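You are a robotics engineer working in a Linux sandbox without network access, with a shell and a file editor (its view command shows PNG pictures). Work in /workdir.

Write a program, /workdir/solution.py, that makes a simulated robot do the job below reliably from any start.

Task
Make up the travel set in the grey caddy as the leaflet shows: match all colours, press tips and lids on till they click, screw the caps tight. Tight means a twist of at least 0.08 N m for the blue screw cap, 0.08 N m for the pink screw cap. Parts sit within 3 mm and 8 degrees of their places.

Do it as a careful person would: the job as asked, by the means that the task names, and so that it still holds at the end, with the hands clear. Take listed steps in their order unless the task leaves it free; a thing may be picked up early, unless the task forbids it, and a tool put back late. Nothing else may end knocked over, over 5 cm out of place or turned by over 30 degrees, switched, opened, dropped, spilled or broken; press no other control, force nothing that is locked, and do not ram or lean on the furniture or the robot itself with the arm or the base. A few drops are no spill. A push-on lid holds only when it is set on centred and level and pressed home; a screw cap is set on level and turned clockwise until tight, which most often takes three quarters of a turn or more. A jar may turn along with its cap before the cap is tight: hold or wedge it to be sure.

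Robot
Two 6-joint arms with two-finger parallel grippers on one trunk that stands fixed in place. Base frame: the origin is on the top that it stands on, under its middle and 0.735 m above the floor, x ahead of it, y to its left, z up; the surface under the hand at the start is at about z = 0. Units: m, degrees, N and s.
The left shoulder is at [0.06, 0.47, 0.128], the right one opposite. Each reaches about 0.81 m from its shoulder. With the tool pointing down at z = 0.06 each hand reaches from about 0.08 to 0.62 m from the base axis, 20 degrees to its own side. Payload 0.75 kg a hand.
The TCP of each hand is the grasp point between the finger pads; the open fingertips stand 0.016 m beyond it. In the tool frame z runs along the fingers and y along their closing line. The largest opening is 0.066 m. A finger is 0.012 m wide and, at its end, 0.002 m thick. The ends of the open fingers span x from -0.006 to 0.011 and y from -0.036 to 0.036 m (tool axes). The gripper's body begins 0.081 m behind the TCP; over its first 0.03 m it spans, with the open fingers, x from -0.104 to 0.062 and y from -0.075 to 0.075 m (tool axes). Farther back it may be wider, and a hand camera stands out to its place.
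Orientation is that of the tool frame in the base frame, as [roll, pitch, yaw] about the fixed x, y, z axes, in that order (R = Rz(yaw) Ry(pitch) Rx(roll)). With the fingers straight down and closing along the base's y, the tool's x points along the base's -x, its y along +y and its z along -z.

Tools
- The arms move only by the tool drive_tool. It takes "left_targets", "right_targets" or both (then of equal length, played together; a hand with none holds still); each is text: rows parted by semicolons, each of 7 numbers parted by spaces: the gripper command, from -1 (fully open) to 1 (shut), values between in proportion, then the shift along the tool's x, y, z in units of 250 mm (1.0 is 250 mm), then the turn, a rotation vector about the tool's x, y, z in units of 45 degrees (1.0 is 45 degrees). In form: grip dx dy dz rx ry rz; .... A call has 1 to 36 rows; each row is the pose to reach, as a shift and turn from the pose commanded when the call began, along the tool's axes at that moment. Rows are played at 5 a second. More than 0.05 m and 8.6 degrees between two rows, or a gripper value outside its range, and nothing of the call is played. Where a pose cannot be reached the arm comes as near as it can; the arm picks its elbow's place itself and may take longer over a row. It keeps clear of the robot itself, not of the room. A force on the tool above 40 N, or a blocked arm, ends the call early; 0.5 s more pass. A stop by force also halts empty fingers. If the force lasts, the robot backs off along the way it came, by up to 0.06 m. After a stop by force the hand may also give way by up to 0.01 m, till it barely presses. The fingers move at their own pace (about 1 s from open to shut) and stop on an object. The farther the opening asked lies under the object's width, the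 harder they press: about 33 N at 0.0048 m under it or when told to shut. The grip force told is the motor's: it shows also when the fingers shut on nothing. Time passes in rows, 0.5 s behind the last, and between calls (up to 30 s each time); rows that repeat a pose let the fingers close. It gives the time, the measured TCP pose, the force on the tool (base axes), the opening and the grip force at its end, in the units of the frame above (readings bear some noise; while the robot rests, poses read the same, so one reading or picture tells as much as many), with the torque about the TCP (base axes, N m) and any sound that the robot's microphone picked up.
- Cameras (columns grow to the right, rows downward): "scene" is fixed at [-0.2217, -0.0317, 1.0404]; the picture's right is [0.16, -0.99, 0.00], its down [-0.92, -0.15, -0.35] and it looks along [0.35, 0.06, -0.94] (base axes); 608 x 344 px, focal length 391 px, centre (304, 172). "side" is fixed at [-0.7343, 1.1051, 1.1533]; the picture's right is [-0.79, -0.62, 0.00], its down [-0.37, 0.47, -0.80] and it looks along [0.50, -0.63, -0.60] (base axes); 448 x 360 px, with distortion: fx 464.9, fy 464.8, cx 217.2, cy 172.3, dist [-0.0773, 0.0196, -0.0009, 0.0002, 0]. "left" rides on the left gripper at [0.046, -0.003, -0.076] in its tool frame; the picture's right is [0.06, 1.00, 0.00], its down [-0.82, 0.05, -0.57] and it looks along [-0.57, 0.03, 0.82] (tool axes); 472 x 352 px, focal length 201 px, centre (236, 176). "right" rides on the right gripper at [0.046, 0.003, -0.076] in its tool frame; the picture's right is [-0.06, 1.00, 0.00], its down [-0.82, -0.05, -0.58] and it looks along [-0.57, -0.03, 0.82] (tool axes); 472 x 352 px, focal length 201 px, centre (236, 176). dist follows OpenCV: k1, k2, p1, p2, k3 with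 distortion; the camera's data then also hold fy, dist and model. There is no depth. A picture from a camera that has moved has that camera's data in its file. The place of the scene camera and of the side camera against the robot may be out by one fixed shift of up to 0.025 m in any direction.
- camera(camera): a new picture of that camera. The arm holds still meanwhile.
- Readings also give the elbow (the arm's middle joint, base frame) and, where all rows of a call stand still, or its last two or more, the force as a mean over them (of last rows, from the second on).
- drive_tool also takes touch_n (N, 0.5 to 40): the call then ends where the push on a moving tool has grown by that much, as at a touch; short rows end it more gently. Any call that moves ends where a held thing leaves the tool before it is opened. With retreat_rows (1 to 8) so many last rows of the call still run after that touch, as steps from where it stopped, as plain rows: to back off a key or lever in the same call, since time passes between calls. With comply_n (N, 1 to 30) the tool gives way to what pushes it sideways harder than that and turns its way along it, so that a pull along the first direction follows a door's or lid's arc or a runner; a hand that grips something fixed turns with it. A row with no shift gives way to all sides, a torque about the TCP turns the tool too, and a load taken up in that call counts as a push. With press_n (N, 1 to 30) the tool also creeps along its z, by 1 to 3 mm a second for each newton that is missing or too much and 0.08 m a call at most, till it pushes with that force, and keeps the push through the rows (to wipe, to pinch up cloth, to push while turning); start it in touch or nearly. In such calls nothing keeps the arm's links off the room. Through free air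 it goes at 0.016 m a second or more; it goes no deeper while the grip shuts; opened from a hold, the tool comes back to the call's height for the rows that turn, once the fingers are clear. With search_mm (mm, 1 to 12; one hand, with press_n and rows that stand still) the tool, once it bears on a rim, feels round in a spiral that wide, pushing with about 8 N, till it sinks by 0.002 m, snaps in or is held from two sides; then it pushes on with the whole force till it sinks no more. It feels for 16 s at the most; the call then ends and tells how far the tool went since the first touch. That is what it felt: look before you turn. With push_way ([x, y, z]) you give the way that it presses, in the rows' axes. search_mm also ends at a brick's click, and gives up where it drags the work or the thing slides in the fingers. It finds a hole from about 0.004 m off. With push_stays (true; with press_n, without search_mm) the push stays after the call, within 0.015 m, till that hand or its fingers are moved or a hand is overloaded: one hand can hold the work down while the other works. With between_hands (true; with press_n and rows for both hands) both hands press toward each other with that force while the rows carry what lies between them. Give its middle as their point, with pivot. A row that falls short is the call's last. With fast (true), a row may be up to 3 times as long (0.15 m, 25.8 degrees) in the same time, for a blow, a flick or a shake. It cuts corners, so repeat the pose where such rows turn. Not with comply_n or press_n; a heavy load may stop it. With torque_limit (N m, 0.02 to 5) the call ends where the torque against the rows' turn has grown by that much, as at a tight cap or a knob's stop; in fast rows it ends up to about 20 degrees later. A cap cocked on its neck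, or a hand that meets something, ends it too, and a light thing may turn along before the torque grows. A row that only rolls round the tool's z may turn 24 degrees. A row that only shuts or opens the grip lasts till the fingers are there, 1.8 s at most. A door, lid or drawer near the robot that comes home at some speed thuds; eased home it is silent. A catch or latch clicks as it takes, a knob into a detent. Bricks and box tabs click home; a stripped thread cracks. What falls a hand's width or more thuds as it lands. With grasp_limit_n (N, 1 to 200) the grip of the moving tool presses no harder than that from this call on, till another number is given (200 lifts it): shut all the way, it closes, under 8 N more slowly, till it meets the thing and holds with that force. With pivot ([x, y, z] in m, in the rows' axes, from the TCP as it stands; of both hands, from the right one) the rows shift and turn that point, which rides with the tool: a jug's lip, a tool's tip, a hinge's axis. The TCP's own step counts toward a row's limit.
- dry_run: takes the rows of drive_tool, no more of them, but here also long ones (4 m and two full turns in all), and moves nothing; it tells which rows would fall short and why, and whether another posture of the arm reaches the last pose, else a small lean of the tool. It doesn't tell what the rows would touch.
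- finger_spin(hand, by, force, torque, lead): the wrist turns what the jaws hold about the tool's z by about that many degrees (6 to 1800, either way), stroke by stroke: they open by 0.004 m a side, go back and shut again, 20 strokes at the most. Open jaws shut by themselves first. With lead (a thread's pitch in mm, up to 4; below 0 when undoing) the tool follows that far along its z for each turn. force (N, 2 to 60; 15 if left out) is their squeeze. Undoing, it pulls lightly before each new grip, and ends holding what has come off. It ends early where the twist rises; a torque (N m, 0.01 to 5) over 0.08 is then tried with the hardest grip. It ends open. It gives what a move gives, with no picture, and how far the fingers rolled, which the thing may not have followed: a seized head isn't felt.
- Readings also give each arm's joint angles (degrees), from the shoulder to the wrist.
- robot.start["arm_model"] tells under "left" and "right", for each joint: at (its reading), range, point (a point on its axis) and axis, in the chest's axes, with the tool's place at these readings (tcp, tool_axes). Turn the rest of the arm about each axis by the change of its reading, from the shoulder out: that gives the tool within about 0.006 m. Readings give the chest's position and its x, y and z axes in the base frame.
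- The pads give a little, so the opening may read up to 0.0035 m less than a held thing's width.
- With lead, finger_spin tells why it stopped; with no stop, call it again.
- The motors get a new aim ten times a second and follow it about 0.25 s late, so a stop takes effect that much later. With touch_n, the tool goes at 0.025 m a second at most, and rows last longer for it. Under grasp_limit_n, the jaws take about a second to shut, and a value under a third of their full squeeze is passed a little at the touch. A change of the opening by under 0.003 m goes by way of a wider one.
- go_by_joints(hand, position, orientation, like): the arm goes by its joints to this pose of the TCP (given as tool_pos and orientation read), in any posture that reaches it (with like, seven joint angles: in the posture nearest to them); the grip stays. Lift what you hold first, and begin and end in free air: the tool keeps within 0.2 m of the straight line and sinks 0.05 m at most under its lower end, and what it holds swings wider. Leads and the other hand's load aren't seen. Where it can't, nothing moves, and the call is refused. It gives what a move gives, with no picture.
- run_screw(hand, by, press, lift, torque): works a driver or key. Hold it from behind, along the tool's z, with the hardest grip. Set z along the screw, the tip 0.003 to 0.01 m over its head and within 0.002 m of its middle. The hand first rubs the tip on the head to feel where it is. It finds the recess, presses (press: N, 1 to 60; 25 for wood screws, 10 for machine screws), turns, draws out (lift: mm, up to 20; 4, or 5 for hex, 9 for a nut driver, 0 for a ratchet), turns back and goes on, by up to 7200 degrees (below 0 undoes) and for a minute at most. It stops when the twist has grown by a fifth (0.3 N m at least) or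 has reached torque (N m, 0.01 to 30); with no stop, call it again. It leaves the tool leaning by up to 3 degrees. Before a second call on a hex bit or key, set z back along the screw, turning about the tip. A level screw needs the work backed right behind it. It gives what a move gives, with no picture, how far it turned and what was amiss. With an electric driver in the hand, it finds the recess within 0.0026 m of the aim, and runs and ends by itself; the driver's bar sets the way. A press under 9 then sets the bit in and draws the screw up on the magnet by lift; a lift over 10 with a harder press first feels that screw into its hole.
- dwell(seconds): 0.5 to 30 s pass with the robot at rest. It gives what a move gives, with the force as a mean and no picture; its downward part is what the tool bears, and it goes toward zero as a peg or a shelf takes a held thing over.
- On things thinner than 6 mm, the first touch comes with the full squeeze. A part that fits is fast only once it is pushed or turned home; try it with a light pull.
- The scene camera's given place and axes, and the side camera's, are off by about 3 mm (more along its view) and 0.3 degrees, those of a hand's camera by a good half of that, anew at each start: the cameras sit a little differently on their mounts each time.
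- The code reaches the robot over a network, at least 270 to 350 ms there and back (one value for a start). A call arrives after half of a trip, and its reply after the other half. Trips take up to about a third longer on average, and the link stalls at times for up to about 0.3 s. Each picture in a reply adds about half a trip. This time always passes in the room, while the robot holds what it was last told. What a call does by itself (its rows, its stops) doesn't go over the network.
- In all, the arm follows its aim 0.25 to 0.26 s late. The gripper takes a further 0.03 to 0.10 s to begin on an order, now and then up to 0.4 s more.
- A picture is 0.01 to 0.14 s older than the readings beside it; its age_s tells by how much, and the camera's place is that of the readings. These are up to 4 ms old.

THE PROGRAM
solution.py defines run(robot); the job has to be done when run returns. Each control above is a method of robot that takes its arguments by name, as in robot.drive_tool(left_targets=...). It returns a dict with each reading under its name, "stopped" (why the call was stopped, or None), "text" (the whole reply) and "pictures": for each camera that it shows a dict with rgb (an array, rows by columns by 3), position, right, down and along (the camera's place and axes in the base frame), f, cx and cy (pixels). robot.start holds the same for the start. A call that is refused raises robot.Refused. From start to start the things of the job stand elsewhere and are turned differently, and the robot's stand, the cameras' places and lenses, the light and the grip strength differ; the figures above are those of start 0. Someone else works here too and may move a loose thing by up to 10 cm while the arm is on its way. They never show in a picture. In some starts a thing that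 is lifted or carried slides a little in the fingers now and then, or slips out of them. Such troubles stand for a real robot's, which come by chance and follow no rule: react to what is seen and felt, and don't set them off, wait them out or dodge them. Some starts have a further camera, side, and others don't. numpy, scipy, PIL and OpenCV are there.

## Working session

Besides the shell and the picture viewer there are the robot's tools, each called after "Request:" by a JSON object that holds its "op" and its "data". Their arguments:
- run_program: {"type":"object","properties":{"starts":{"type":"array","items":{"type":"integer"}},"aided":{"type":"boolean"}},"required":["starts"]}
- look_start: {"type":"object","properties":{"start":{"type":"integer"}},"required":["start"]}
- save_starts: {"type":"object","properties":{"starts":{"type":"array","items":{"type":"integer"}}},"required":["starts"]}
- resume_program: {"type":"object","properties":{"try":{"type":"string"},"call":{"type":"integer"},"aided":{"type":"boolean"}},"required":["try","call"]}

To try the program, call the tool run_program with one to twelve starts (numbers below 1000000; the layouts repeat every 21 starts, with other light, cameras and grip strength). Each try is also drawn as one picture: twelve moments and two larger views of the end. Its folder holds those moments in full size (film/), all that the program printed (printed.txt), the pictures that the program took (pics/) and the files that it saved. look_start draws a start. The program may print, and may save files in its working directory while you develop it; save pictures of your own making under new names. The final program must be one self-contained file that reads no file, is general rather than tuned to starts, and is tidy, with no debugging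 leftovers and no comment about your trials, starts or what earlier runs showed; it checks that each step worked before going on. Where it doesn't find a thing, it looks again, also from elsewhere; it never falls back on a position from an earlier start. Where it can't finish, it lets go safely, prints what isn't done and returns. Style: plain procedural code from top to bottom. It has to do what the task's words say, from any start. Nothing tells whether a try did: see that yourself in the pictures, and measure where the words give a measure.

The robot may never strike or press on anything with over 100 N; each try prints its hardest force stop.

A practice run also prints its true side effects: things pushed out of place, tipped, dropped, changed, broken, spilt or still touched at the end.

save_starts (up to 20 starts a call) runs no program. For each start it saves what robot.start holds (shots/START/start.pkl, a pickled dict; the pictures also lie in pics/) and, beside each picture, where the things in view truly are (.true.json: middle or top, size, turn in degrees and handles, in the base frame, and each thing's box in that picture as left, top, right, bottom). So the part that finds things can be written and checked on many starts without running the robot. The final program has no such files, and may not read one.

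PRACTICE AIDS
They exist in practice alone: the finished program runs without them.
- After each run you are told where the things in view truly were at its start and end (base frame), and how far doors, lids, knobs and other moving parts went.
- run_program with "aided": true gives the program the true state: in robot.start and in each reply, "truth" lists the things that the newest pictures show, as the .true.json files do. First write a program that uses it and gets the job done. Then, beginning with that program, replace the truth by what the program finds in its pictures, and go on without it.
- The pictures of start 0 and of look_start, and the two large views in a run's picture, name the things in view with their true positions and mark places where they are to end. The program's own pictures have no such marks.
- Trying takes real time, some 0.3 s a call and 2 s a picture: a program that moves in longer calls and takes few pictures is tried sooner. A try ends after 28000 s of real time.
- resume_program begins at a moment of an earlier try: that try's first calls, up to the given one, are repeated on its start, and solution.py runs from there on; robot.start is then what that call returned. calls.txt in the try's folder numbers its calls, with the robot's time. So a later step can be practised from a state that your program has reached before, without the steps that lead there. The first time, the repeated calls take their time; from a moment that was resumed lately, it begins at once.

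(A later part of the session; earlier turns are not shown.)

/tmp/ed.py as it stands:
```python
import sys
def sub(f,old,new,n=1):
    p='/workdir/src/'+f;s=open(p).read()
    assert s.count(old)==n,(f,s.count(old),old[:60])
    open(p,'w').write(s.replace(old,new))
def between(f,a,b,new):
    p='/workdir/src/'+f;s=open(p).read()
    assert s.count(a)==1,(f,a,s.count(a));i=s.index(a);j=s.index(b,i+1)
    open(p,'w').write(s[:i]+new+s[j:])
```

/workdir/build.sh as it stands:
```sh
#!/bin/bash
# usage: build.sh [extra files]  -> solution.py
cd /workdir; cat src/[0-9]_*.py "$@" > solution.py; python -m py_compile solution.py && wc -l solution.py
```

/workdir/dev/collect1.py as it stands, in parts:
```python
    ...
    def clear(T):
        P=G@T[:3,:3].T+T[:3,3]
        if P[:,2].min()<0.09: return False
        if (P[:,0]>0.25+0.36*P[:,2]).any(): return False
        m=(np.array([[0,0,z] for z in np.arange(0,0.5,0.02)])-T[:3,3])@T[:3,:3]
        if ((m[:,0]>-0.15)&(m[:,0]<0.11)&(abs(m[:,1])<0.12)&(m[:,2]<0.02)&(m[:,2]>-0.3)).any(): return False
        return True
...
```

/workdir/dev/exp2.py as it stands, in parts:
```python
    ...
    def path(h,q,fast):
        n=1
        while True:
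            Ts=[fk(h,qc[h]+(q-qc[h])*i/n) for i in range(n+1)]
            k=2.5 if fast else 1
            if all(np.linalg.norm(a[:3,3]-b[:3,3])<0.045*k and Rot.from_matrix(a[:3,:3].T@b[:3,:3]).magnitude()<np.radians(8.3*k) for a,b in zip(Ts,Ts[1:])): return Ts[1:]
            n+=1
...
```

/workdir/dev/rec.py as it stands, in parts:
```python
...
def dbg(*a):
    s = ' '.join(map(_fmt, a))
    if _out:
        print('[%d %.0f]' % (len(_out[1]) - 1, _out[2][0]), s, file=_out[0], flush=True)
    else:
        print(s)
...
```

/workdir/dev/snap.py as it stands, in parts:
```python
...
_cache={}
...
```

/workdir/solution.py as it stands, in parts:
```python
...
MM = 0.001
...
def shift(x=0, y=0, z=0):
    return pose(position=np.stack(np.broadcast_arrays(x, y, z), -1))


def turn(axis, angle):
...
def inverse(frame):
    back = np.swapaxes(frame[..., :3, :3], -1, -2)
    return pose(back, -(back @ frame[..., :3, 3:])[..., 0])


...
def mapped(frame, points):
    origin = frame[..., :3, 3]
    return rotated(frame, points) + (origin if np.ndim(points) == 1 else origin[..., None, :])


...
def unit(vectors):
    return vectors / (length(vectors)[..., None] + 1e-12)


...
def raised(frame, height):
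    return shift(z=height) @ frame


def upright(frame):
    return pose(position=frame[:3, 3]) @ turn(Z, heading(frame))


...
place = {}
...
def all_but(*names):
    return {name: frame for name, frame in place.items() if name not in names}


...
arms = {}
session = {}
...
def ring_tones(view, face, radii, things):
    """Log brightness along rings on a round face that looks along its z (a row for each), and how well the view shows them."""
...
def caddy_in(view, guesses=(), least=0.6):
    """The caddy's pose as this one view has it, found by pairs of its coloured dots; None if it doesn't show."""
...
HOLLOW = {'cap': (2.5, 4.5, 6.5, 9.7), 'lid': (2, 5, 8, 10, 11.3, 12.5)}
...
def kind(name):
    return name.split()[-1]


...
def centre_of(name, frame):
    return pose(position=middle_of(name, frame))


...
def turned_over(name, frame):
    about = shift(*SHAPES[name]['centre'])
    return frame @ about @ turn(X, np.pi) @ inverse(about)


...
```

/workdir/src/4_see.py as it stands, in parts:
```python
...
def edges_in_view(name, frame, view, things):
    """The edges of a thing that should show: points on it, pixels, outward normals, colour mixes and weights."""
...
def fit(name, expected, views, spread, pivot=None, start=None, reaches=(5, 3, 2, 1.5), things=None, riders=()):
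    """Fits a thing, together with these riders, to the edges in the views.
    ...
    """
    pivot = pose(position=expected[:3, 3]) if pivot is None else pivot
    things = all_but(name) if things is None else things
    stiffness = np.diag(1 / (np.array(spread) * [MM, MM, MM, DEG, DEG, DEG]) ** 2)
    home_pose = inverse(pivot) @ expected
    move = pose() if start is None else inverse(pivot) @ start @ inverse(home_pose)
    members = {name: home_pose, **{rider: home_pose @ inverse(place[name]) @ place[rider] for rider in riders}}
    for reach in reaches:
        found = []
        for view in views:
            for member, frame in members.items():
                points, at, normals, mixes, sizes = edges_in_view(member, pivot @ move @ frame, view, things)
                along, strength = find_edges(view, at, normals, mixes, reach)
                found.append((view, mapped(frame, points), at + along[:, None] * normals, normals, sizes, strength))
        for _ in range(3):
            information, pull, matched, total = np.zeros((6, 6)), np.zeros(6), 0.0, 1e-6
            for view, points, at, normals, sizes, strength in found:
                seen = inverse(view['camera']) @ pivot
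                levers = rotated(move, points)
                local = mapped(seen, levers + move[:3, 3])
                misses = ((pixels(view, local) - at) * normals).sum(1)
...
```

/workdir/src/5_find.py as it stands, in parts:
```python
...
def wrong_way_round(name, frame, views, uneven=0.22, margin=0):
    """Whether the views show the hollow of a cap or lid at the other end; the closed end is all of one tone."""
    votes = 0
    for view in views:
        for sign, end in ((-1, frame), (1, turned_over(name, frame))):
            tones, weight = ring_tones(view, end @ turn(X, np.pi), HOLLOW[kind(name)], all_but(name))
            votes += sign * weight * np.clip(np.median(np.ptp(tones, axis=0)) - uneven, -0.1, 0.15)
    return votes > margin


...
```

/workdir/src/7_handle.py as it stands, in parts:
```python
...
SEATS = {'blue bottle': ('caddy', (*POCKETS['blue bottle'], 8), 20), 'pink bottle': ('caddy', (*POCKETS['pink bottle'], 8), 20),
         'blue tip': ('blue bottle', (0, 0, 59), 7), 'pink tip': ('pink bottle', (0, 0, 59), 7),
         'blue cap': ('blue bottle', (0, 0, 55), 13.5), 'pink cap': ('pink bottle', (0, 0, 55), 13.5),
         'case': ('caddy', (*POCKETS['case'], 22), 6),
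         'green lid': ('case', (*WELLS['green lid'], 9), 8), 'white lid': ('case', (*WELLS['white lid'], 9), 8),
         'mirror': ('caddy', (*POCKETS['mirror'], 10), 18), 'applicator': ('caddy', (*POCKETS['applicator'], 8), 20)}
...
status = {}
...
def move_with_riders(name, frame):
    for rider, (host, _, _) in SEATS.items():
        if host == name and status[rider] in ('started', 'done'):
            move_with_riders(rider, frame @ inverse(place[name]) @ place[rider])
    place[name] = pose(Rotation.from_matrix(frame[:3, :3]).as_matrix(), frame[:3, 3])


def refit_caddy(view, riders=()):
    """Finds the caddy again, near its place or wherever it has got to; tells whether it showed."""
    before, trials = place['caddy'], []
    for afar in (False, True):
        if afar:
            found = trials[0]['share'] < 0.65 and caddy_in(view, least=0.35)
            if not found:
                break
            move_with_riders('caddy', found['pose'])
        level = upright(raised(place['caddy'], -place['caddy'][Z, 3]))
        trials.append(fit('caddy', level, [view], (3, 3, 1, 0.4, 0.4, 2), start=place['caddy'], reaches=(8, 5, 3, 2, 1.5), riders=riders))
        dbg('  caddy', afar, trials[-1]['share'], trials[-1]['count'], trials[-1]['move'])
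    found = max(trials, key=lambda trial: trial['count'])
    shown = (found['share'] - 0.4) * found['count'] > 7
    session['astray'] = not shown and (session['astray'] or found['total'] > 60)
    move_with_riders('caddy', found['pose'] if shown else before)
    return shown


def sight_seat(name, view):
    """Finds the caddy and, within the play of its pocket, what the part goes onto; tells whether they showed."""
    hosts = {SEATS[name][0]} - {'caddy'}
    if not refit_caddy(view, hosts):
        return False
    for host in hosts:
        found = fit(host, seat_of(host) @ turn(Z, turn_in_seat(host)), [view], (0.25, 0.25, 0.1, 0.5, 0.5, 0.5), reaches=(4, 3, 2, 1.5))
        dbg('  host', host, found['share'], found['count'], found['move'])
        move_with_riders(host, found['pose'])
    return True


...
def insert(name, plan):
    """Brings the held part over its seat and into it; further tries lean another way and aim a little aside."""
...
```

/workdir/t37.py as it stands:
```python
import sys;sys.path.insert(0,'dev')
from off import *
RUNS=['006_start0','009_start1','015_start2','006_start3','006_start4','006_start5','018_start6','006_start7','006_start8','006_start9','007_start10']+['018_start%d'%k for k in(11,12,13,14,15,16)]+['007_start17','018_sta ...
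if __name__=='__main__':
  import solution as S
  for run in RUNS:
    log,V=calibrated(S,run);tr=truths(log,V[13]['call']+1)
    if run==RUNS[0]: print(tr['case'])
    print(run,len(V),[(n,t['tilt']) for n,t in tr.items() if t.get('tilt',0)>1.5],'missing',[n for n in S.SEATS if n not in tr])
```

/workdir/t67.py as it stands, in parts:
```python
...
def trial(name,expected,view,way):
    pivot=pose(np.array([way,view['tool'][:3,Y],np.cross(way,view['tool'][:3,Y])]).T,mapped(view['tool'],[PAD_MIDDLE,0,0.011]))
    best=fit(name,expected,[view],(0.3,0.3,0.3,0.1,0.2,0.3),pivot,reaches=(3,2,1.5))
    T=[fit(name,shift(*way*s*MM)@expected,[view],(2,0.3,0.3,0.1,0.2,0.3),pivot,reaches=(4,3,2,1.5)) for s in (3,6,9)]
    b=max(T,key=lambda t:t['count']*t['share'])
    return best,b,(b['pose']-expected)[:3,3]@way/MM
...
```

View /workdir/v/a.png

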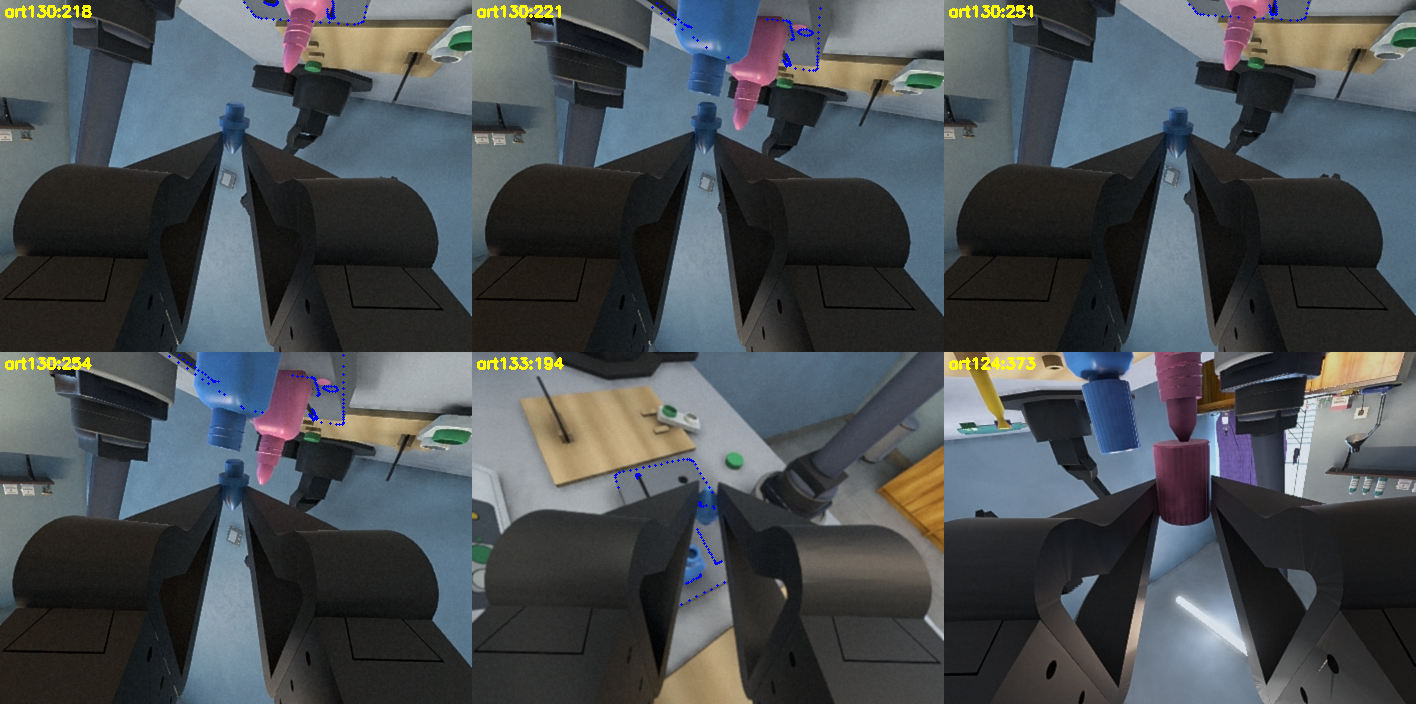

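```bash
cd /workdir; export OMP_NUM_THREADS=1 OPENBLAS_NUM_THREADS=1; cat dev/snap.py; cat > /tmp/e3.py <<'EOF'
import sys;sys.path.insert(0,'/tmp')
from ed import *
sub('4_see.py','''        found = []
        for view in views:
            for member, frame in members.items():
                points, at, normals, mixes, sizes = edges_in_view(member, pivot @ move @ frame, view, things)
''','''        found, moved = [], {member: pivot @ move @ frame for member, frame in members.items()}
        for view in views:
            for member, frame in members.items():
                points, at, normals, mixes, sizes = edges_in_view(member, moved[member], view, {**things, **moved})
''')
between('7_handle.py','def refit_caddy(','def sight_seat(','''def refit_caddy(view, riders=()):
    """Finds the caddy again, near its place or wherever it has got to; tells whether it showed.

    Where little of it shows, all that sits in it is taken to help.
    """
    def fitted(start, riders):
        level = upright(raised(place['caddy'], -place['caddy'][Z, 3]))
        found = fit('caddy', level, [view], (3, 3, 1, 0.4, 0.4, 2), start=start, reaches=(8, 5, 3, 2, 1.5), riders=riders)
        dbg('  caddy', len(riders), found['share'], found['count'], found['move'])
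        return found

    def merit(trial):
        return (trial['share'] - 0.4) * trial['count']

    before, seated = place['caddy'], [name for name in SEATS if status[name] == 'done']
    trials = [fitted(before, riders)]
    if trials[0]['share'] < 0.65 or trials[0]['count'] < 70:
        trials += [fitted(shift(x * MM, y * MM) @ before, seated) for x, y in ((0, 0), (4, 0), (-4, 0), (0, 4), (0, -4))]
        afar = max(trial['share'] for trial in trials) < 0.65 and caddy_in(view, least=0.35)
        if afar:
            move_with_riders('caddy', afar['pose'])
            trials.append(fitted(afar['pose'], seated))
    found = max(trials, key=lambda trial: trial['count'] * trial['share'])
    shown = merit(found) > 7
    session['astray'] = not shown and (session['astray'] or found['total'] > 60)
    move_with_riders('caddy', found['pose'] if shown else before)
    return shown


''')
EOF
cp solution.py /tmp/old_solution.py; python /tmp/e3.py; ./build.sh dev/rec.py dev/aid.py; cat > t114.py <<'EOF'
import sys;sys.path.insert(0,'dev')
from snap import *
import solution as S
from solution import *
np.set_printoptions(precision=2,suppress=True)
for a in sys.argv[2:]:
    run,c=a.split(':');S.dbg=lambda *a:0
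    v=at(S,run,int(c));S.dbg=lambda *a:print(*[round(x,2) if isinstance(x,float) else x for x in a]);print(a)
    name=arms[v['hand']]['part'];print(name,sight_seat(name,v))
EOF
python t114.py - 035_start130:218 035_start130:221 035_start130:251 035_start133:194 035_start124:367 035_start124:369 035_start124:373
```

```text
"State before each look of a run: from snap.pkl, or by replaying the log through the run's own program."
import copy,importlib.util,os,pickle,sys
sys.path.insert(0,'/workdir/dev')
from off import *
def snaps(run,program='/tmp/sol_mock.py'):
    f='/workdir/runs/%s/snap.pkl'%run
    if not os.path.exists(f):
        log=load(run);refs=pickle.load(open('runs/%s/log.pkl'%run,'rb'))[1]
        spec=importlib.util.spec_from_file_location('old',program);O=importlib.util.module_from_spec(spec);spec.loader.exec_module(O)
        O.dbg=lambda *a:0;out={}
        class R:
            class Refused(Exception): pass
            start=log[0][2];k=0
            def __getattr__(s,name):
                def call(**kw):
                    if refs and refs[0][0]==s.k+1 and refs[0][1]==name: raise s.Refused(refs.pop(0)[2])
                    s.k+=1;assert log[s.k][0]==name,(s.k,name,log[s.k][0])
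                    if name=='camera': out[s.k]=copy.deepcopy((O.place,O.status,O.arms))
                    return log[s.k][2]
                return call
        try: O._job(R())
        except AssertionError as e: print('diverged',e)
        pickle.dump(out,open(f,'wb'))
    return pickle.load(open(f,'rb'))
_cache={}
def at(S,run,call):
    "puts the state before that look into S and gives the view"
    if run not in _cache: _cache[run]=(load(run),snaps(run))
    log,sn=_cache[run];p,st,a=copy.deepcopy(sn[call])
    for n in p:
        if n.startswith('real '): S.SHAPES[n]=S.SHAPES[n[5:]]
    S.place.clear();S.place.update(p);S.status.update(st);S.arms.update(a);r=log[call][2]
    class R: camera=staticmethod(lambda camera:r)
    S.session.update(robot=R,work='caddy',astray=False,offered=set(S.SEATS),fast=set(),tried=[],moved=[],vain={n:[] for n in S.SEATS});v=S.look(log[call][1]['camera']);v['call']=call;v['truth']=truths(log,call+1);return v
def looks(run):
    if run not in _cache: _cache[run]=(load(run),snaps(run))
    return sorted(_cache[run][1])
if __name__=='__main__':
    for run in sys.argv[1:]: print(run,len(snaps(run)))
2525 solution.py
035_start130:218
  caddy 1 0.7 40.19 [ 4.41  0.31  0.91 -0.82 -0.96 -2.8 ]
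  caddy 3 0.74 101.34 [ 0.67  0.28 -0.29 -0.22  0.26 -0.77]
  caddy 3 0.65 88.25 [ 0.56  0.31  0.46  0.33  0.1  -0.59]
  caddy 3 0.66 89.76 [ 0.35 -0.11  0.27  0.32  0.14 -0.61]
  caddy 3 0.7 95.91 [ 0.68  0.34 -0.29 -0.25  0.26 -0.75]
  caddy 3 0.66 90.19 [ 0.61  0.56  0.82  0.52  0.04 -0.5 ]
  host blue bottle 0.0 0.0 [0. 0. 0. 0. 0. 0.]
blue tip True
035_start130:221
  caddy 1 0.36 61.68 [-2.23  0.49  0.44  0.2   1.41 -0.52]
  caddy 3 0.62 171.06 [-4.73 -0.54 -0.13  0.02  0.3   2.61]
  caddy 3 0.2 51.76 [ 0.41  2.5  -0.79 -0.01 -1.21 -1.97]
  caddy 3 0.62 171.17 [-4.62 -0.35 -0.08  0.03  0.29  2.6 ]
  caddy 3 0.62 171.16 [-4.62 -0.34 -0.08  0.03  0.29  2.6 ]
  caddy 3 0.57 154.11 [-4.74 -0.57 -0.15  0.03  0.34  2.46]
  host blue bottle 0.61 39.15 [ 0.01  0.1   0.01  0.02 -0.02  0.23]
blue tip True
035_start130:251
  caddy 1 0.64 35.05 [ 4.06 -1.57  0.87 -0.21 -0.76 -3.01]
  caddy 3 0.68 83.24 [-0.76 -0.86  0.29  0.81  0.2  -0.14]
  caddy 3 0.68 83.97 [-0.76 -0.88  0.29  0.81  0.2  -0.15]
  caddy 3 0.68 83.98 [-0.75 -0.82  0.32  0.82  0.19 -0.13]
  caddy 3 0.69 84.58 [-0.81 -1.12  0.17  0.79  0.22 -0.18]
  caddy 3 0.49 62.18 [ 0.77 -1.34  0.29 -0.21 -0.69 -0.53]
  host blue bottle 0.0 0.0 [0. 0. 0. 0. 0. 0.]
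blue tip True
035_start133:194
  caddy 1 0.45 59.78 [ 1.58 -0.48  4.93 -1.02  0.06  0.45]
  caddy 2 0.45 59.78 [ 1.58 -0.48  4.93 -1.02  0.06  0.45]
  caddy 2 0.46 62.45 [ 1.64 -0.49  5.18 -1.08  0.03  0.43]
  caddy 2 0.45 60.94 [ 1.56 -0.48  4.94 -1.02  0.05  0.45]
  caddy 2 0.63 78.47 [0.2  0.13 0.94 0.03 0.09 0.22]
  caddy 2 0.48 66.55 [ 1.69 -0.52  5.52 -1.16  0.06  0.42]
  host blue bottle 0.9 25.69 [-0.1   0.24 -0.   -0.44 -0.11 -0.01]
blue tip True
035_start124:367
  caddy 1 0.0 0.0 [0. 0. 0. 0. 0. 0.]
  caddy 5 0.75 27.74 [-0.29  2.09  0.14  0.05 -0.3   0.43]
  caddy 5 0.75 27.74 [-0.28  2.11  0.13  0.05 -0.31  0.43]
  caddy 5 0.75 27.74 [-0.29  2.08  0.14  0.05 -0.3   0.42]
  caddy 5 0.75 27.74 [-0.29  2.09  0.14  0.05 -0.3   0.43]
  caddy 5 0.75 27.75 [-0.29  2.11  0.13  0.05 -0.3   0.43]
  host pink bottle 0.0 0.0 [0. 0. 0. 0. 0. 0.]
pink cap True
035_start124:369
  caddy 1 0.0 0.0 [ 0.  0.  0.  0. -0.  0.]
  caddy 5 0.75 76.62 [-1.23  1.58  0.08  1.23  0.58 -0.41]
  caddy 5 0.74 76.24 [-1.24  1.61  0.06  1.22  0.55 -0.42]
  caddy 5 0.73 75.48 [-1.23  1.58  0.08  1.24  0.58 -0.41]
  caddy 5 0.73 75.14 [-1.22  1.55  0.09  1.24  0.59 -0.39]
  caddy 5 0.73 75.13 [-1.23  1.58  0.08  1.24  0.58 -0.4 ]
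  host pink bottle 0.0 0.0 [0. 0. 0. 0. 0. 0.]
pink cap True
035_start124:373
  caddy 1 0.45 10.5 [-1.88  3.18 -0.46 -0.11  0.1   0.7 ]
  caddy 5 0.57 90.7 [ 1.79  0.4   0.39  0.3  -0.14  2.  ]
  caddy 5 0.57 90.69 [ 1.8   0.4   0.39  0.3  -0.14  2.  ]
  caddy 5 0.42 68.39 [-1.2   1.33  0.59 -0.02 -0.26 -1.26]
  caddy 5 0.57 90.7 [ 1.79  0.41  0.39  0.3  -0.13  2.  ]
  caddy 5 0.4 65.33 [-0.24  1.15  0.4   0.21 -0.24 -0.26]
  host pink bottle 0.25 7.42 [-0.14 -0.21 -0.09  0.85 -0.34  0.02]
pink cap True
```

```bash
cd /workdir; f(){ echo "--- $1"; awk -F'[][ ]' "\$2>=$2 && \$2<=$3" runs/035_start$1/dbg.txt | grep -v "twist\|dip\|slide\|straight\|sink\|lower\|  caddy\|host\|SHOVE None" | cut -c1-190; }; f 125 364 382; f 127 351 368; f 133 132 150; f 132 524 534; f 132 560 574
```

```text
--- 125
[366 563]   in seat pink cap 0.56 36.02 free 49.27 [-1.5 2.1 1.1 11.2 8.7 -1.2] [0.2 -0.0 -0.8 0.3 -0.0 0.0]
[366 563]   tight True -0.00
[366 563] CHECKPOINT blue cap call 366
[366 563] ==  case loose
[366 563] PLAN case cost=1.59 effort=0.45 hand=right slant=0.42 spin=3.14 opening=0.04 release=0.03 turn=0.00 (18 14 2.50 24) from [190.3 -371.8 14.7] 7.93
[369 570]   review case 0.97 214.52 [-1.0 -0.4 -1.8]
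[369 570]   review green lid 0.00 0.00 [0.0 0.0 0.0]
[369 570]   review mirror 0.00 0.00 [0.0 0.0 -0.0]
[371 572]   loose case 0.07 16.27 [-4.1 -5.8 1.8 3.9 15.4 -3.4] tilt 18.95
[371 572] TROUBLE case the case is not where it was
[372 575] ==  case lost
[375 578]   review green lid 0.00 0.00 [0.0 0.0 0.0]
[375 578]   review mirror 0.97 40.34 [-0.0 0.3 -0.2]
[375 578]   hunt case [189.3 -372.2 12.8] ([229.6 -429.1 7.6] 0.92 1.00 116.97 1)
[378 582]   hunt case [229.6 -429.1 7.6] ([228.9 -427.0 9.6] 0.88 0.97 258.72 2)
[378 582] ==  case loose
[378 582] PLAN case cost=0.23 effort=0.20 hand=right slant=0.21 spin=0.79 opening=0.04 release=0.03 turn=0.00 (18 14 2.50 24) from [228.9 -427.0 9.6] 0.16
[380 587]   review case 0.96 251.85 [-1.2 0.3 -2.2]
[382 589]   loose case 0.93 256.24 [-0.1 0.0 0.6 -0.3 -0.3 -0.1] tilt 0.35
--- 127
[353 545]   in seat pink cap 0.54 34.92 free 52.41 [-1.6 1.0 0.5 5.8 9.6 2.5] [-0.0 -0.1 -1.5 0.4 -0.1 -0.0]
[353 545]   tight True -0.00
[353 545] CHECKPOINT blue cap call 353
[353 545] ==  case loose
[353 545] PLAN case cost=1.32 effort=1.29 hand=right slant=0.21 spin=2.36 opening=0.04 release=0.03 turn=0.00 (18 14 2.50 24) from [23.6 -208.1 13.9] 15.18
[356 552]   review case 0.94 231.85 [-0.0 0.7 -1.2]
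[358 555]   loose case 0.04 9.16 [3.0 -1.5 -0.0 6.6 -0.1 0.2] tilt 11.22
[358 555] TROUBLE case the case is not where it was
[359 557] ==  case lost
[362 560]   hunt case [23.5 -207.4 12.7] ([26.6 -151.7 8.2] 0.78 0.91 117.55 1)
[365 564]   hunt case [26.6 -151.7 8.2] ([25.8 -152.4 9.5] 0.75 0.92 258.79 2)
[365 564] ==  case loose
[365 564] PLAN case cost=0.13 effort=0.10 hand=right slant=0.21 spin=2.36 opening=0.04 release=0.03 turn=0.00 (18 14 2.50 24) from [25.8 -152.4 9.5] 0.06
[367 568]   review case 0.87 204.40 [0.2 0.4 -0.9]
--- 133
[132 201]   down [-0.1 -0.1 -0.0 -0.0 0.0 0.1] 5.90
[136 205]   review blue tip 0.81 48.57 [0.8 0.3 -0.5]
[136 205] ==  blue tip loose
[136 205] PLAN blue tip cost=4.22 effort=1.81 hand=left slant=1.26 spin=0.00 opening=0.03 release=0.02 turn=2.62 (0 17 2 11) from [340.8 360.4 5.9] 104.06
[138 208]   review blue tip 0.86 37.26 [0.1 -0.8 -0.1]
[140 210]   loose blue tip 0.87 48.15 [-0.4 0.0 0.5 0.3 -0.1 0.7] tilt 103.98
[142 212]   loose blue tip 0.86 104.46 [-0.2 -0.0 -0.3 0.0 -0.1 -0.1] tilt 103.90
[143 214]     trim [-2.6 -1.8 -0.7] [0.1 0.2 -0.0]
[145 215]   loose blue tip 0.72 139.64 [-0.0 0.1 0.2 -0.0 0.0 -0.1] tilt 103.96
[146 218]     squeeze 5 0.00 0.00
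[147 219]     squeeze 200 0.00 0.20
[147 219]   gripped 0.00
[147 219] TROUBLE blue tip the fingers have missed the blue tip
[149 222] ==  pink tip loose
[149 222] PLAN pink tip cost=0.03 effort=0.00 hand=right slant=0.00 spin=0.00 opening=0.03 release=0.02 turn=3.40 (0 15.50 3 11) from [245.4 -5.4 12.9] 0.05
--- 132
[527 789]   in seat case 0.82 203.52 free 212.31 [0.1 0.5 -0.6 0.5 -0.1 0.2] [-0.1 0.9 -0.5 1.0 -0.1 0.5]
[527 789] CHECKPOINT case call 527
[527 789] ==  green lid loose
[527 789] PLAN green lid cost=0.97 effort=0.30 hand=right slant=0.00 spin=0.00 opening=0.05 release=0.04 turn=0.79 (0 5.50 1.50 29) from [141.4 -159.5 13.4] 0.04
[529 794]   review green lid 1.00 31.76 [1.3 -2.9 -0.2]
[529 794]   review white lid 0.90 61.06 [0.6 -0.2 -0.0]
[531 796]   loose green lid 0.86 46.64 [0.4 0.2 -0.0 0.0 -0.0 -0.0] tilt 0.02
[533 798]   loose green lid 0.84 91.85 [-0.1 0.0 11.4 -169.7 -60.0 -0.1] tilt 179.97
[533 798] TROUBLE green lid the green lid lies otherwise than it seemed
[534 800] ==  white lid loose
[534 800] PLAN white lid cost=1.16 effort=0.38 hand=left slant=0.21 spin=0.00 opening=0.05 release=0.04 turn=0.79 (0 5.50 1.50 29) from [137.3 -105.1 13.7] 0.58
--- 132
[563 843]   press 7 [-1.4 1.5 -10.2 0.5 0.9 0.5] 6.00
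[564 845]    > drive_tool heard: snap
[564 845]   press 12 [-1.1 1.5 -10.6 0.2 1.1 1.1] 19.40
[568 849]   in seat white lid 0.93 72.34 free 72.56 [-0.3 0.3 0.7 1.1 0.2 0.5] [-0.5 0.5 0.4 -0.0 -0.6 0.0]
[568 849] ==  green lid loose
[568 849] PLAN green lid cost=10.11 effort=1.22 hand=right slant=2.51 spin=3.14 opening=0.05 release=0.04 turn=1.57 stop=[316.3 -315.6 14.5 90.0] (0 5.50 1.50 29) from [142.0 -162.6 13.1] 17
[571 878]   review green lid 0.91 45.30 [2.9 0.5 -0.0]
[573 880]   loose green lid 0.86 45.67 [0.2 -0.4 -11.0 174.4 44.3 0.3] tilt 0.02
[573 880] TROUBLE green lid the green lid lies otherwise than it seemed
[574 882] ==  green lid loose
[574 882] PLAN green lid cost=1.12 effort=0.30 hand=right slant=0.00 spin=4.45 opening=0.05 release=0.04 turn=-3.67 (0 5.50 1.50 29) from [145.2 -162.5 13.6] 0.02
```

```bash
cd /workdir; export OMP_NUM_THREADS=1 OPENBLAS_NUM_THREADS=1; cat > t115.py <<'EOF'
import sys,glob,re;sys.path.insert(0,'dev')
from snap import *
import snap
import solution as S
S.dbg=lambda *a:0
np.set_printoptions(precision=2,suppress=True)
rows=[]
for run in [r[5:] for r in sorted(glob.glob('runs/02[369]*')+glob.glob('runs/03[05]*'))][int(sys.argv[1])::2]:
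    L=open('runs/%s/dbg.txt'%run).read().split('\n')
    for i,l in enumerate(L):
        m=re.match(r'\[(\d+) \d+\]   loose (\w+ lid) .*\[(.*)\] tilt (\S+)',l)
        if not m: continue
        c,name,mv,tilt=int(m[1]),m[2],np.array(m[3].split(),float),float(m[4])
        flip=np.linalg.norm(mv[3:])>120
        v=at(S,run,c);fr=S.fit(name,S.place[name],[v],(2,2,1,2,2,3),S.centre_of(name,S.place[name]))['pose'];out=[];big=False
        for sign,end in ((-1,fr),(1,S.turned_over(name,fr))):
            face=end@S.turn(0,np.pi);tones,w=S.ring_tones(v,face,S.HOLLOW[S.kind(name)],S.all_but(name))
            if w>0:
                p=np.median(np.ptp(tones,axis=0));big|=p>0.17 or sign<0
                out.append('%s cos %.2f w %.3f ptp %.2f rings %s'%('open' if sign<0 else 'shut',S.unit(S.mapped(S.inverse(face),v['camera'][:3,3]))[2],w,p,np.median(tones,1)-np.median(tones)))
        if big or flip: print(run[:3],run[9:],c,name,'tilt %.0f'%tilt,'FLIP' if flip else '',out)
    snap._cache.clear()
EOF
(python t115.py 0 > /tmp/a0 2>&1 & python t115.py 1 > /tmp/a1 2>&1; wait); cat /tmp/a0 /tmp/a1 | cut -c1-170 | head -60
```

```text
026 111 487 green lid tilt 0  ['shut cos 0.89 w 0.558 ptp 0.23 rings [-0.03  0.02  0.05  0.06  0.08  0.08]']
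030 112 462 white lid tilt 0  ['shut cos 0.92 w 0.460 ptp 0.20 rings [-0.14 -0.06  0.01  0.05  0.07  0.08]']
030 112 467 white lid tilt 0  ['shut cos 0.89 w 0.568 ptp 0.26 rings [-0.11 -0.06  0.04  0.08  0.11  0.14]']
030 118 479 white lid tilt 0  ['shut cos 0.76 w 0.456 ptp 0.18 rings [ 0.   -0.01  0.   -0.   -0.01  0.  ]']
035 132 533 green lid tilt 180 FLIP ['shut cos 0.92 w 0.459 ptp 0.32 rings [-0.13 -0.05  0.04  0.13  0.18  0.18]']
035 132 573 green lid tilt 0 FLIP ['open cos 0.96 w 0.346 ptp 0.03 rings [ 0.01  0.01 -0.   -0.01 -0.02 -0.02]']
035 136 451 green lid tilt 0  ['shut cos 0.96 w 0.593 ptp 0.20 rings [-0.04 -0.03  0.04  0.05  0.07  0.09]']
023 15 395 green lid tilt 0  ['shut cos 1.00 w 0.707 ptp 0.19 rings [ 0.   -0.   -0.02 -0.01  0.01 -0.  ]']
023 15 423 white lid tilt 0  ['shut cos 0.88 w 0.572 ptp 0.17 rings [-0.06 -0.04 -0.04 -0.    0.04  0.06]']
023 17 462 green lid tilt 0  ['shut cos 0.78 w 0.359 ptp 0.25 rings [ 0.07  0.04 -0.05 -0.06 -0.06 -0.05]']
023 17 464 green lid tilt 0  ['shut cos 0.75 w 0.428 ptp 0.22 rings [ 0.08  0.06 -0.03 -0.06 -0.12 -0.13]']
023 17 566 white lid tilt 18  ['shut cos 0.99 w 0.507 ptp 0.24 rings [-0.07 -0.    0.01  0.09  0.09  0.06]']
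023 17 571 white lid tilt 17  ['shut cos 0.98 w 0.705 ptp 0.24 rings [-0.05 -0.01 -0.01  0.01  0.04  0.08]']
023 17 658 white lid tilt 0  ['shut cos 0.91 w 0.462 ptp 0.17 rings [ 0.   -0.01 -0.    0.01  0.01 -0.  ]']
023 17 661 white lid tilt 0  ['shut cos 0.89 w 0.561 ptp 0.21 rings [ 0.   -0.04 -0.01 -0.01 -0.01  0.01]']
026 106 424 green lid tilt 0  ['shut cos 0.83 w 0.271 ptp 0.21 rings [-0.15 -0.05  0.03  0.06  0.09  0.11]']
026 106 426 green lid tilt 0  ['shut cos 0.81 w 0.353 ptp 0.21 rings [-0.05 -0.01  0.05  0.09  0.15  0.17]']
026 110 488 white lid tilt 0  ['shut cos 0.76 w 0.400 ptp 0.19 rings [-0.02  0.04  0.03  0.02 -0.   -0.  ]']
030 123 482 green lid tilt 0  ['shut cos 0.89 w 0.605 ptp 0.20 rings [-0.07  0.02  0.04  0.07  0.07  0.07]']
035 133 596 green lid tilt 0  ['shut cos 0.90 w 0.582 ptp 0.19 rings [-0.01 -0.02  0.04  0.05  0.06  0.05]']
```

```bash
cd /workdir; grep -H "loose .* lid .*tilt 1[5-8]..." runs/*/dbg.txt | grep "tilt 1[5-8][0-9]\." | cut -c1-170 | head -20; grep -H "upside" runs/*/dbg.txt | head
```

```text
runs/024_start43/dbg.txt:[660 1173]   loose green lid 0.80 46.77 [-0.2 -0.1 1.5 -0.1 0.0 -0.0] tilt 179.96
runs/024_start43/dbg.txt:[662 1175]   loose green lid 0.85 100.62 [0.3 0.1 0.1 -0.0 0.0 -0.0] tilt 179.95
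runs/024_start43/dbg.txt:[665 1178]   loose green lid 0.81 143.96 [0.1 0.1 0.1 -0.1 0.0 -0.0] tilt 179.90
runs/024_start45/dbg.txt:[458 781]   loose green lid 0.00 0.00 [-0.0 -0.0 -0.8 0.0 -0.0 0.0] tilt 180.00
runs/024_start47/dbg.txt:[543 947]   loose green lid 0.86 45.59 [-0.2 -0.7 -1.1 0.1 -0.1 0.0] tilt 179.98
runs/024_start47/dbg.txt:[545 950]   loose green lid 0.89 93.22 [0.3 0.2 0.6 -0.0 0.0 -0.0] tilt 179.94
runs/024_start47/dbg.txt:[547 952]   loose green lid 0.90 140.74 [-0.0 0.1 0.3 -0.0 0.0 -0.0] tilt 179.91
runs/024_start47/dbg.txt:[595 1037]   loose white lid 0.75 26.02 [-0.4 -0.2 -4.2 0.1 0.1 0.0] tilt 179.97
runs/024_start47/dbg.txt:[597 1040]   loose white lid 0.61 64.08 [0.6 -0.5 1.8 -0.0 -0.0 -0.0] tilt 179.97
runs/024_start47/dbg.txt:[599 1042]   loose white lid 0.84 130.36 [-0.6 0.6 2.5 -0.1 -0.0 -0.0] tilt 179.91
runs/024_start49/dbg.txt:[588 981]   loose white lid 0.41 21.56 [-1.5 -0.2 -3.4 0.0 0.1 0.0] tilt 179.99
runs/024_start49/dbg.txt:[590 983]   loose white lid 0.69 50.15 [1.4 -0.9 -2.1 0.0 0.0 0.0] tilt 179.96
runs/024_start49/dbg.txt:[593 986]   loose white lid 0.76 119.01 [-0.7 0.7 5.1 -0.0 -0.1 -0.0] tilt 179.89
runs/024_start56/dbg.txt:[638 1138]   loose green lid 0.66 35.13 [0.2 2.0 -4.6 -0.1 -0.1 -0.0] tilt 179.99
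runs/024_start56/dbg.txt:[640 1140]   loose green lid 0.70 73.45 [-1.2 -2.7 5.7 0.0 -0.0 -0.0] tilt 179.94
runs/024_start56/dbg.txt:[643 1143]   loose green lid 0.82 126.95 [-0.0 -0.3 0.6 0.1 -0.0 -0.0] tilt 179.87
runs/025_start43/dbg.txt:[552 964]   loose white lid 0.77 56.76 [-0.4 0.1 -1.6 -0.1 -0.2 -0.0] tilt 179.92
runs/025_start43/dbg.txt:[554 966]   loose white lid 0.79 111.81 [0.0 0.0 -0.4 0.0 0.0 -0.0] tilt 179.88
runs/025_start43/dbg.txt:[556 968]   loose white lid 0.86 177.32 [-0.2 0.0 -0.2 0.1 0.1 0.0] tilt 179.74
runs/025_start45/dbg.txt:[598 955]   loose green lid 0.83 44.39 [-0.1 -0.3 0.4 -0.1 0.2 -0.0] tilt 179.98
```

```bash
cd /workdir; export OMP_NUM_THREADS=1 OPENBLAS_NUM_THREADS=1; ls runs/02[45]*/snap.pkl | wc -l; sed -e "s#glob.glob('runs/02\[369\]\*')+glob.glob('runs/03\[05\]\*')#glob.glob('runs/02[45]*')#" t115.py > t116.py; (python t116.py 0 > /tmp/a0 2>&1 & python t116.py 1 > /tmp/a1 2>&1; wait); cat /tmp/a0 /tmp/a1 | cut -c1-170 | grep "open\|Error" | head -40
```

```text
12
024 43 440 green lid tilt 90  ['open cos 0.86 w 0.297 ptp 0.11 rings [-0.02 -0.    0.   -0.    0.02  0.03]']
024 43 442 green lid tilt 90  ['open cos 0.89 w 0.456 ptp 0.12 rings [ 0.01  0.   -0.01  0.01 -0.04 -0.01]']
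024 43 444 green lid tilt 90  ['open cos 0.91 w 0.630 ptp 0.11 rings [-0.    0.02 -0.   -0.    0.01 -0.01]']
024 43 660 green lid tilt 180  ['open cos 0.54 w 0.106 ptp 0.04 rings [ 0.01  0.01  0.    0.   -0.01 -0.02]']
024 43 662 green lid tilt 180  ['open cos 0.51 w 0.123 ptp 0.06 rings [ 0.02 -0.01 -0.01 -0.   -0.   -0.  ]']
024 43 665 green lid tilt 180  ['open cos 0.47 w 0.120 ptp 0.09 rings [ 0.01  0.03 -0.02 -0.02 -0.04 -0.05]']
024 47 456 green lid tilt 90  ['open cos 0.95 w 0.332 ptp 0.39 rings [ 0.14  0.03 -0.12 -0.18 -0.16  0.01]']
024 47 458 green lid tilt 90  ['open cos 0.97 w 0.495 ptp 0.32 rings [ 0.15  0.06 -0.1  -0.18 -0.2   0.01]']
024 47 460 green lid tilt 90  ['open cos 0.98 w 0.684 ptp 0.39 rings [ 0.19  0.12 -0.07 -0.16 -0.17 -0.02]']
024 47 513 white lid tilt 90  ['open cos 0.98 w 0.325 ptp 0.36 rings [ 0.11  0.02 -0.14 -0.23 -0.26  0.06]']
024 47 515 white lid tilt 90  ['open cos 0.96 w 0.484 ptp 0.32 rings [ 0.09  0.02 -0.13 -0.19 -0.19  0.03]']
024 47 517 white lid tilt 90  ['open cos 0.97 w 0.700 ptp 0.30 rings [ 0.08  0.05 -0.09 -0.2  -0.17 -0.02]']
024 47 543 green lid tilt 180  ['open cos 0.97 w 0.349 ptp 0.31 rings [ 0.14  0.09 -0.07 -0.15 -0.15 -0.04]']
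024 47 545 green lid tilt 180  ['open cos 0.98 w 0.542 ptp 0.47 rings [ 0.15  0.08 -0.07 -0.21 -0.2  -0.17]']
024 47 547 green lid tilt 180  ['open cos 0.99 w 0.702 ptp 0.42 rings [ 0.11  0.07 -0.02 -0.16 -0.23 -0.25]']
024 47 595 white lid tilt 180  ['open cos 0.97 w 0.348 ptp 0.37 rings [ 0.11  0.05 -0.06 -0.17 -0.2  -0.05]']
024 47 597 white lid tilt 180  ['open cos 0.99 w 0.560 ptp 0.36 rings [ 0.09  0.08 -0.01 -0.12 -0.22 -0.1 ]']
024 47 599 white lid tilt 180  ['open cos 0.99 w 0.749 ptp 0.43 rings [ 0.15  0.14  0.02 -0.09 -0.26 -0.15]']
025 43 277 white lid tilt 90  ['open cos 0.94 w 0.310 ptp 0.40 rings [ 0.16  0.04 -0.14 -0.25 -0.24  0.02]']
025 43 279 white lid tilt 90  ['open cos 0.96 w 0.494 ptp 0.40 rings [ 0.11 -0.01 -0.16 -0.22 -0.12  0.22]']
025 43 282 white lid tilt 90  ['open cos 0.99 w 0.743 ptp 0.36 rings [ 0.08  0.04 -0.12 -0.18 -0.17  0.03]']
025 43 552 white lid tilt 180  ['open cos 0.96 w 0.355 ptp 0.38 rings [ 0.1   0.05 -0.13 -0.27 -0.26  0.04]']
025 43 554 white lid tilt 180  ['open cos 0.98 w 0.529 ptp 0.45 rings [ 0.14  0.09 -0.07 -0.19 -0.29 -0.07]']
025 43 556 white lid tilt 180  ['open cos 0.99 w 0.710 ptp 0.46 rings [ 0.13  0.09 -0.02 -0.19 -0.33 -0.09]']
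025 48 327 green lid tilt 90  ['open cos 0.87 w 0.289 ptp 0.41 rings [ 0.09 -0.01 -0.07 -0.09 -0.09  0.04]']
025 48 329 green lid tilt 90  ['open cos 0.90 w 0.448 ptp 0.45 rings [ 0.18  0.12 -0.13 -0.04 -0.07  0.  ]']
025 48 334 green lid tilt 90  ['open cos 0.91 w 0.612 ptp 0.55 rings [ 0.2   0.11 -0.17 -0.1  -0.04  0.01]']
025 48 374 white lid tilt 90  ['open cos 0.86 w 0.281 ptp 0.51 rings [ 0.16 -0.01 -0.07 -0.1  -0.12 -0.01]']
025 48 376 white lid tilt 90  ['open cos 0.90 w 0.500 ptp 0.38 rings [ 0.08  0.   -0.12 -0.13 -0.11 -0.03]']
025 48 381 white lid tilt 90  ['open cos 0.93 w 0.639 ptp 0.47 rings [ 0.11  0.03 -0.07 -0.12 -0.04  0.1 ]']
025 48 405 green lid tilt 180  ['open cos 0.97 w 0.361 ptp 0.36 rings [ 0.15  0.09 -0.1  -0.16 -0.1  -0.06]']
025 48 407 green lid tilt 180  ['open cos 0.98 w 0.543 ptp 0.36 rings [ 0.17  0.09 -0.05 -0.11 -0.14 -0.08]']
025 48 410 green lid tilt 180  ['open cos 0.99 w 0.720 ptp 0.43 rings [ 0.22  0.15 -0.03 -0.14 -0.15 -0.07]']
025 48 462 white lid tilt 180  ['open cos 0.98 w 0.380 ptp 0.46 rings [ 0.1   0.06 -0.04 -0.12 -0.28 -0.11]']
025 48 464 white lid tilt 180  ['open cos 0.99 w 0.553 ptp 0.43 rings [ 0.13  0.07 -0.02 -0.15 -0.28 -0.17]']
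025 48 468 white lid tilt 180  ['open cos 0.99 w 0.692 ptp 0.45 rings [ 0.11  0.09 -0.   -0.13 -0.35 -0.17]']
025 53 330 white lid tilt 90  ['open cos 0.95 w 0.337 ptp 0.45 rings [ 0.09 -0.02 -0.24 -0.14 -0.05  0.13]']
025 53 332 white lid tilt 90  ['open cos 0.96 w 0.513 ptp 0.42 rings [ 0.03 -0.   -0.15 -0.16 -0.06  0.13]']
025 53 337 white lid tilt 90  ['open cos 0.97 w 0.694 ptp 0.47 rings [ 0.06  0.02 -0.19 -0.13 -0.06  0.13]']
025 53 489 white lid tilt 180  ['open cos 0.94 w 0.345 ptp 0.41 rings [ 0.16  0.06 -0.05 -0.21 -0.08  0.01]']
```

```bash
cd /workdir; export OMP_NUM_THREADS=1 OPENBLAS_NUM_THREADS=1; cat > /tmp/e4.py <<'EOF'
import sys;sys.path.insert(0,'/tmp')
from ed import *
sub('5_find.py','''            votes += sign * weight * np.clip(np.median(np.ptp(tones, axis=0)) - uneven, -0.1, 0.15)
''','''            # A lid's hollow is darkest by its wall; a dark middle is only the hand, mirrored in the top.
            shade = tones.max(0) - tones[2 * (kind(name) == 'lid'):].min(0)
            votes += sign * weight * np.clip(np.median(shade) - uneven, -0.1, 0.15)
''')
EOF
python /tmp/e4.py; ./build.sh dev/rec.py dev/aid.py; sed -i 's/p=np.median(np.ptp(tones,axis=0))/p=np.median(tones.max(0)-tones[2:].min(0))/' t115.py t116.py;  (python t115.py 0 > /tmp/a0 2>&1 & python t116.py 1 > /tmp/a1 2>&1; wait); cat /tmp/a0 | cut -c1-120; cat /tmp/a1 | grep -o "\(open\|shut\) cos ....\|ptp ...." | paste - - | sort -k1,1 -k5,5 | awk '{printf "%s %s; ",$1,$5}'
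```

```text
2527 solution.py
035 132 533 green lid tilt 180 FLIP ['shut cos 0.92 w 0.459 ptp 0.08 rings [-0.13 -0.05  0.04  0.13  0.18  0.18]']
035 132 573 green lid tilt 0 FLIP ['open cos 0.96 w 0.346 ptp 0.03 rings [ 0.01  0.01 -0.   -0.01 -0.02 -0.02]']
open 0.04; open 0.29; open 0.30; open 0.33; open 0.35; open 0.35; open 0.36; open 0.37; open 0.38; open 0.38; open 0.39; open 0.39; open 0.40; open 0.42; open 0.42; open 0.42; open 0.43; open 0.43; open 0.43; open 0.43; open 0.44; open 0.44; open 0.45; open 0.46; open 0.46; open 0.46; open 0.46; open 0.46; open 0.47; open 0.47; open 0.48; open 0.49; open 0.49; open 0.49; open 0.51; open 0.52; open 0.52; open 0.53; open 0.53; open 0.54; open 0.54; open 0.54; open 0.55; open 0.57; open 0.63; open 0.73; shut 0.47; shut 0.59; shut 0.65; shut 0.66; shut 0.67; shut 0.69; shut 0.69; shut 0.70; shut 0.73; 
```

```bash
cd /workdir; export OMP_NUM_THREADS=1 OPENBLAS_NUM_THREADS=1; (python t39.py 0 1 2 3 4 5 6 7 8 9 > /tmp/a0 2>&1 & python t39.py 10 11 12 13 14 15 16 17 18 19 > /tmp/a1 2>&1; wait); cat /tmp/a0 /tmp/a1 | cut -c1-170 | head -50
```

```text
0 006_start0 3.4s 15.0s

1 009_start1 3.4s 14.5s

2 015_start2 3.6s 15.3s

3 006_start3 3.1s 11.7s

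4 006_start4 2.5s 9.9s

5 006_start5 2.4s 8.2s
      blue cap views 13 filled 0.40 share 0.85 count 415 err [0.4 1.  0.5] tilt 90/91 yaw 0
6 018_start6 2.3s 8.3s

7 006_start7 2.3s 9.3s

8 006_start8 2.4s 9.3s

9 006_start9 2.3s 9.3s

10 007_start10 3.0s 14.2s

11 018_start11 3.3s 12.5s

12 018_start12 3.6s 12.3s

13 018_start13 3.9s 12.2s

14 018_start14 2.5s 9.4s

15 018_start15 2.4s 10.5s
   !! green lid views 7 filled 0.79 share 0.87 count 129 err [-4.3 -1.1  1.5] tilt 15/0 yaw 0
16 018_start16 2.4s 11.4s
      white lid views 8 filled 0.38 share 0.88 count 302 err [-0.5  0.2  0.8] tilt 0/0 yaw 0
17 007_start17 2.3s 9.8s

18 018_start18 2.3s 8.0s
   !! blue bottle views 3 filled 0.80 share 0.73 count 52 err [-2.4  1.5  0.9] tilt 0/0 yaw -9
   !! pink tip views 8 filled 0.87 share 0.55 count 83 err [ 1.6 -0.1  1.1] tilt 104/90 yaw 0
      green lid views 9 filled 0.86 share 0.56 count 130 err [-0.1 -0.9 -0. ] tilt 0/0 yaw 0
      white lid views 8 filled 0.33 share 0.82 count 259 err [-1.2 -0.5  1.1] tilt 0/0 yaw 0
19 018_start19 2.2s 10.2s
```

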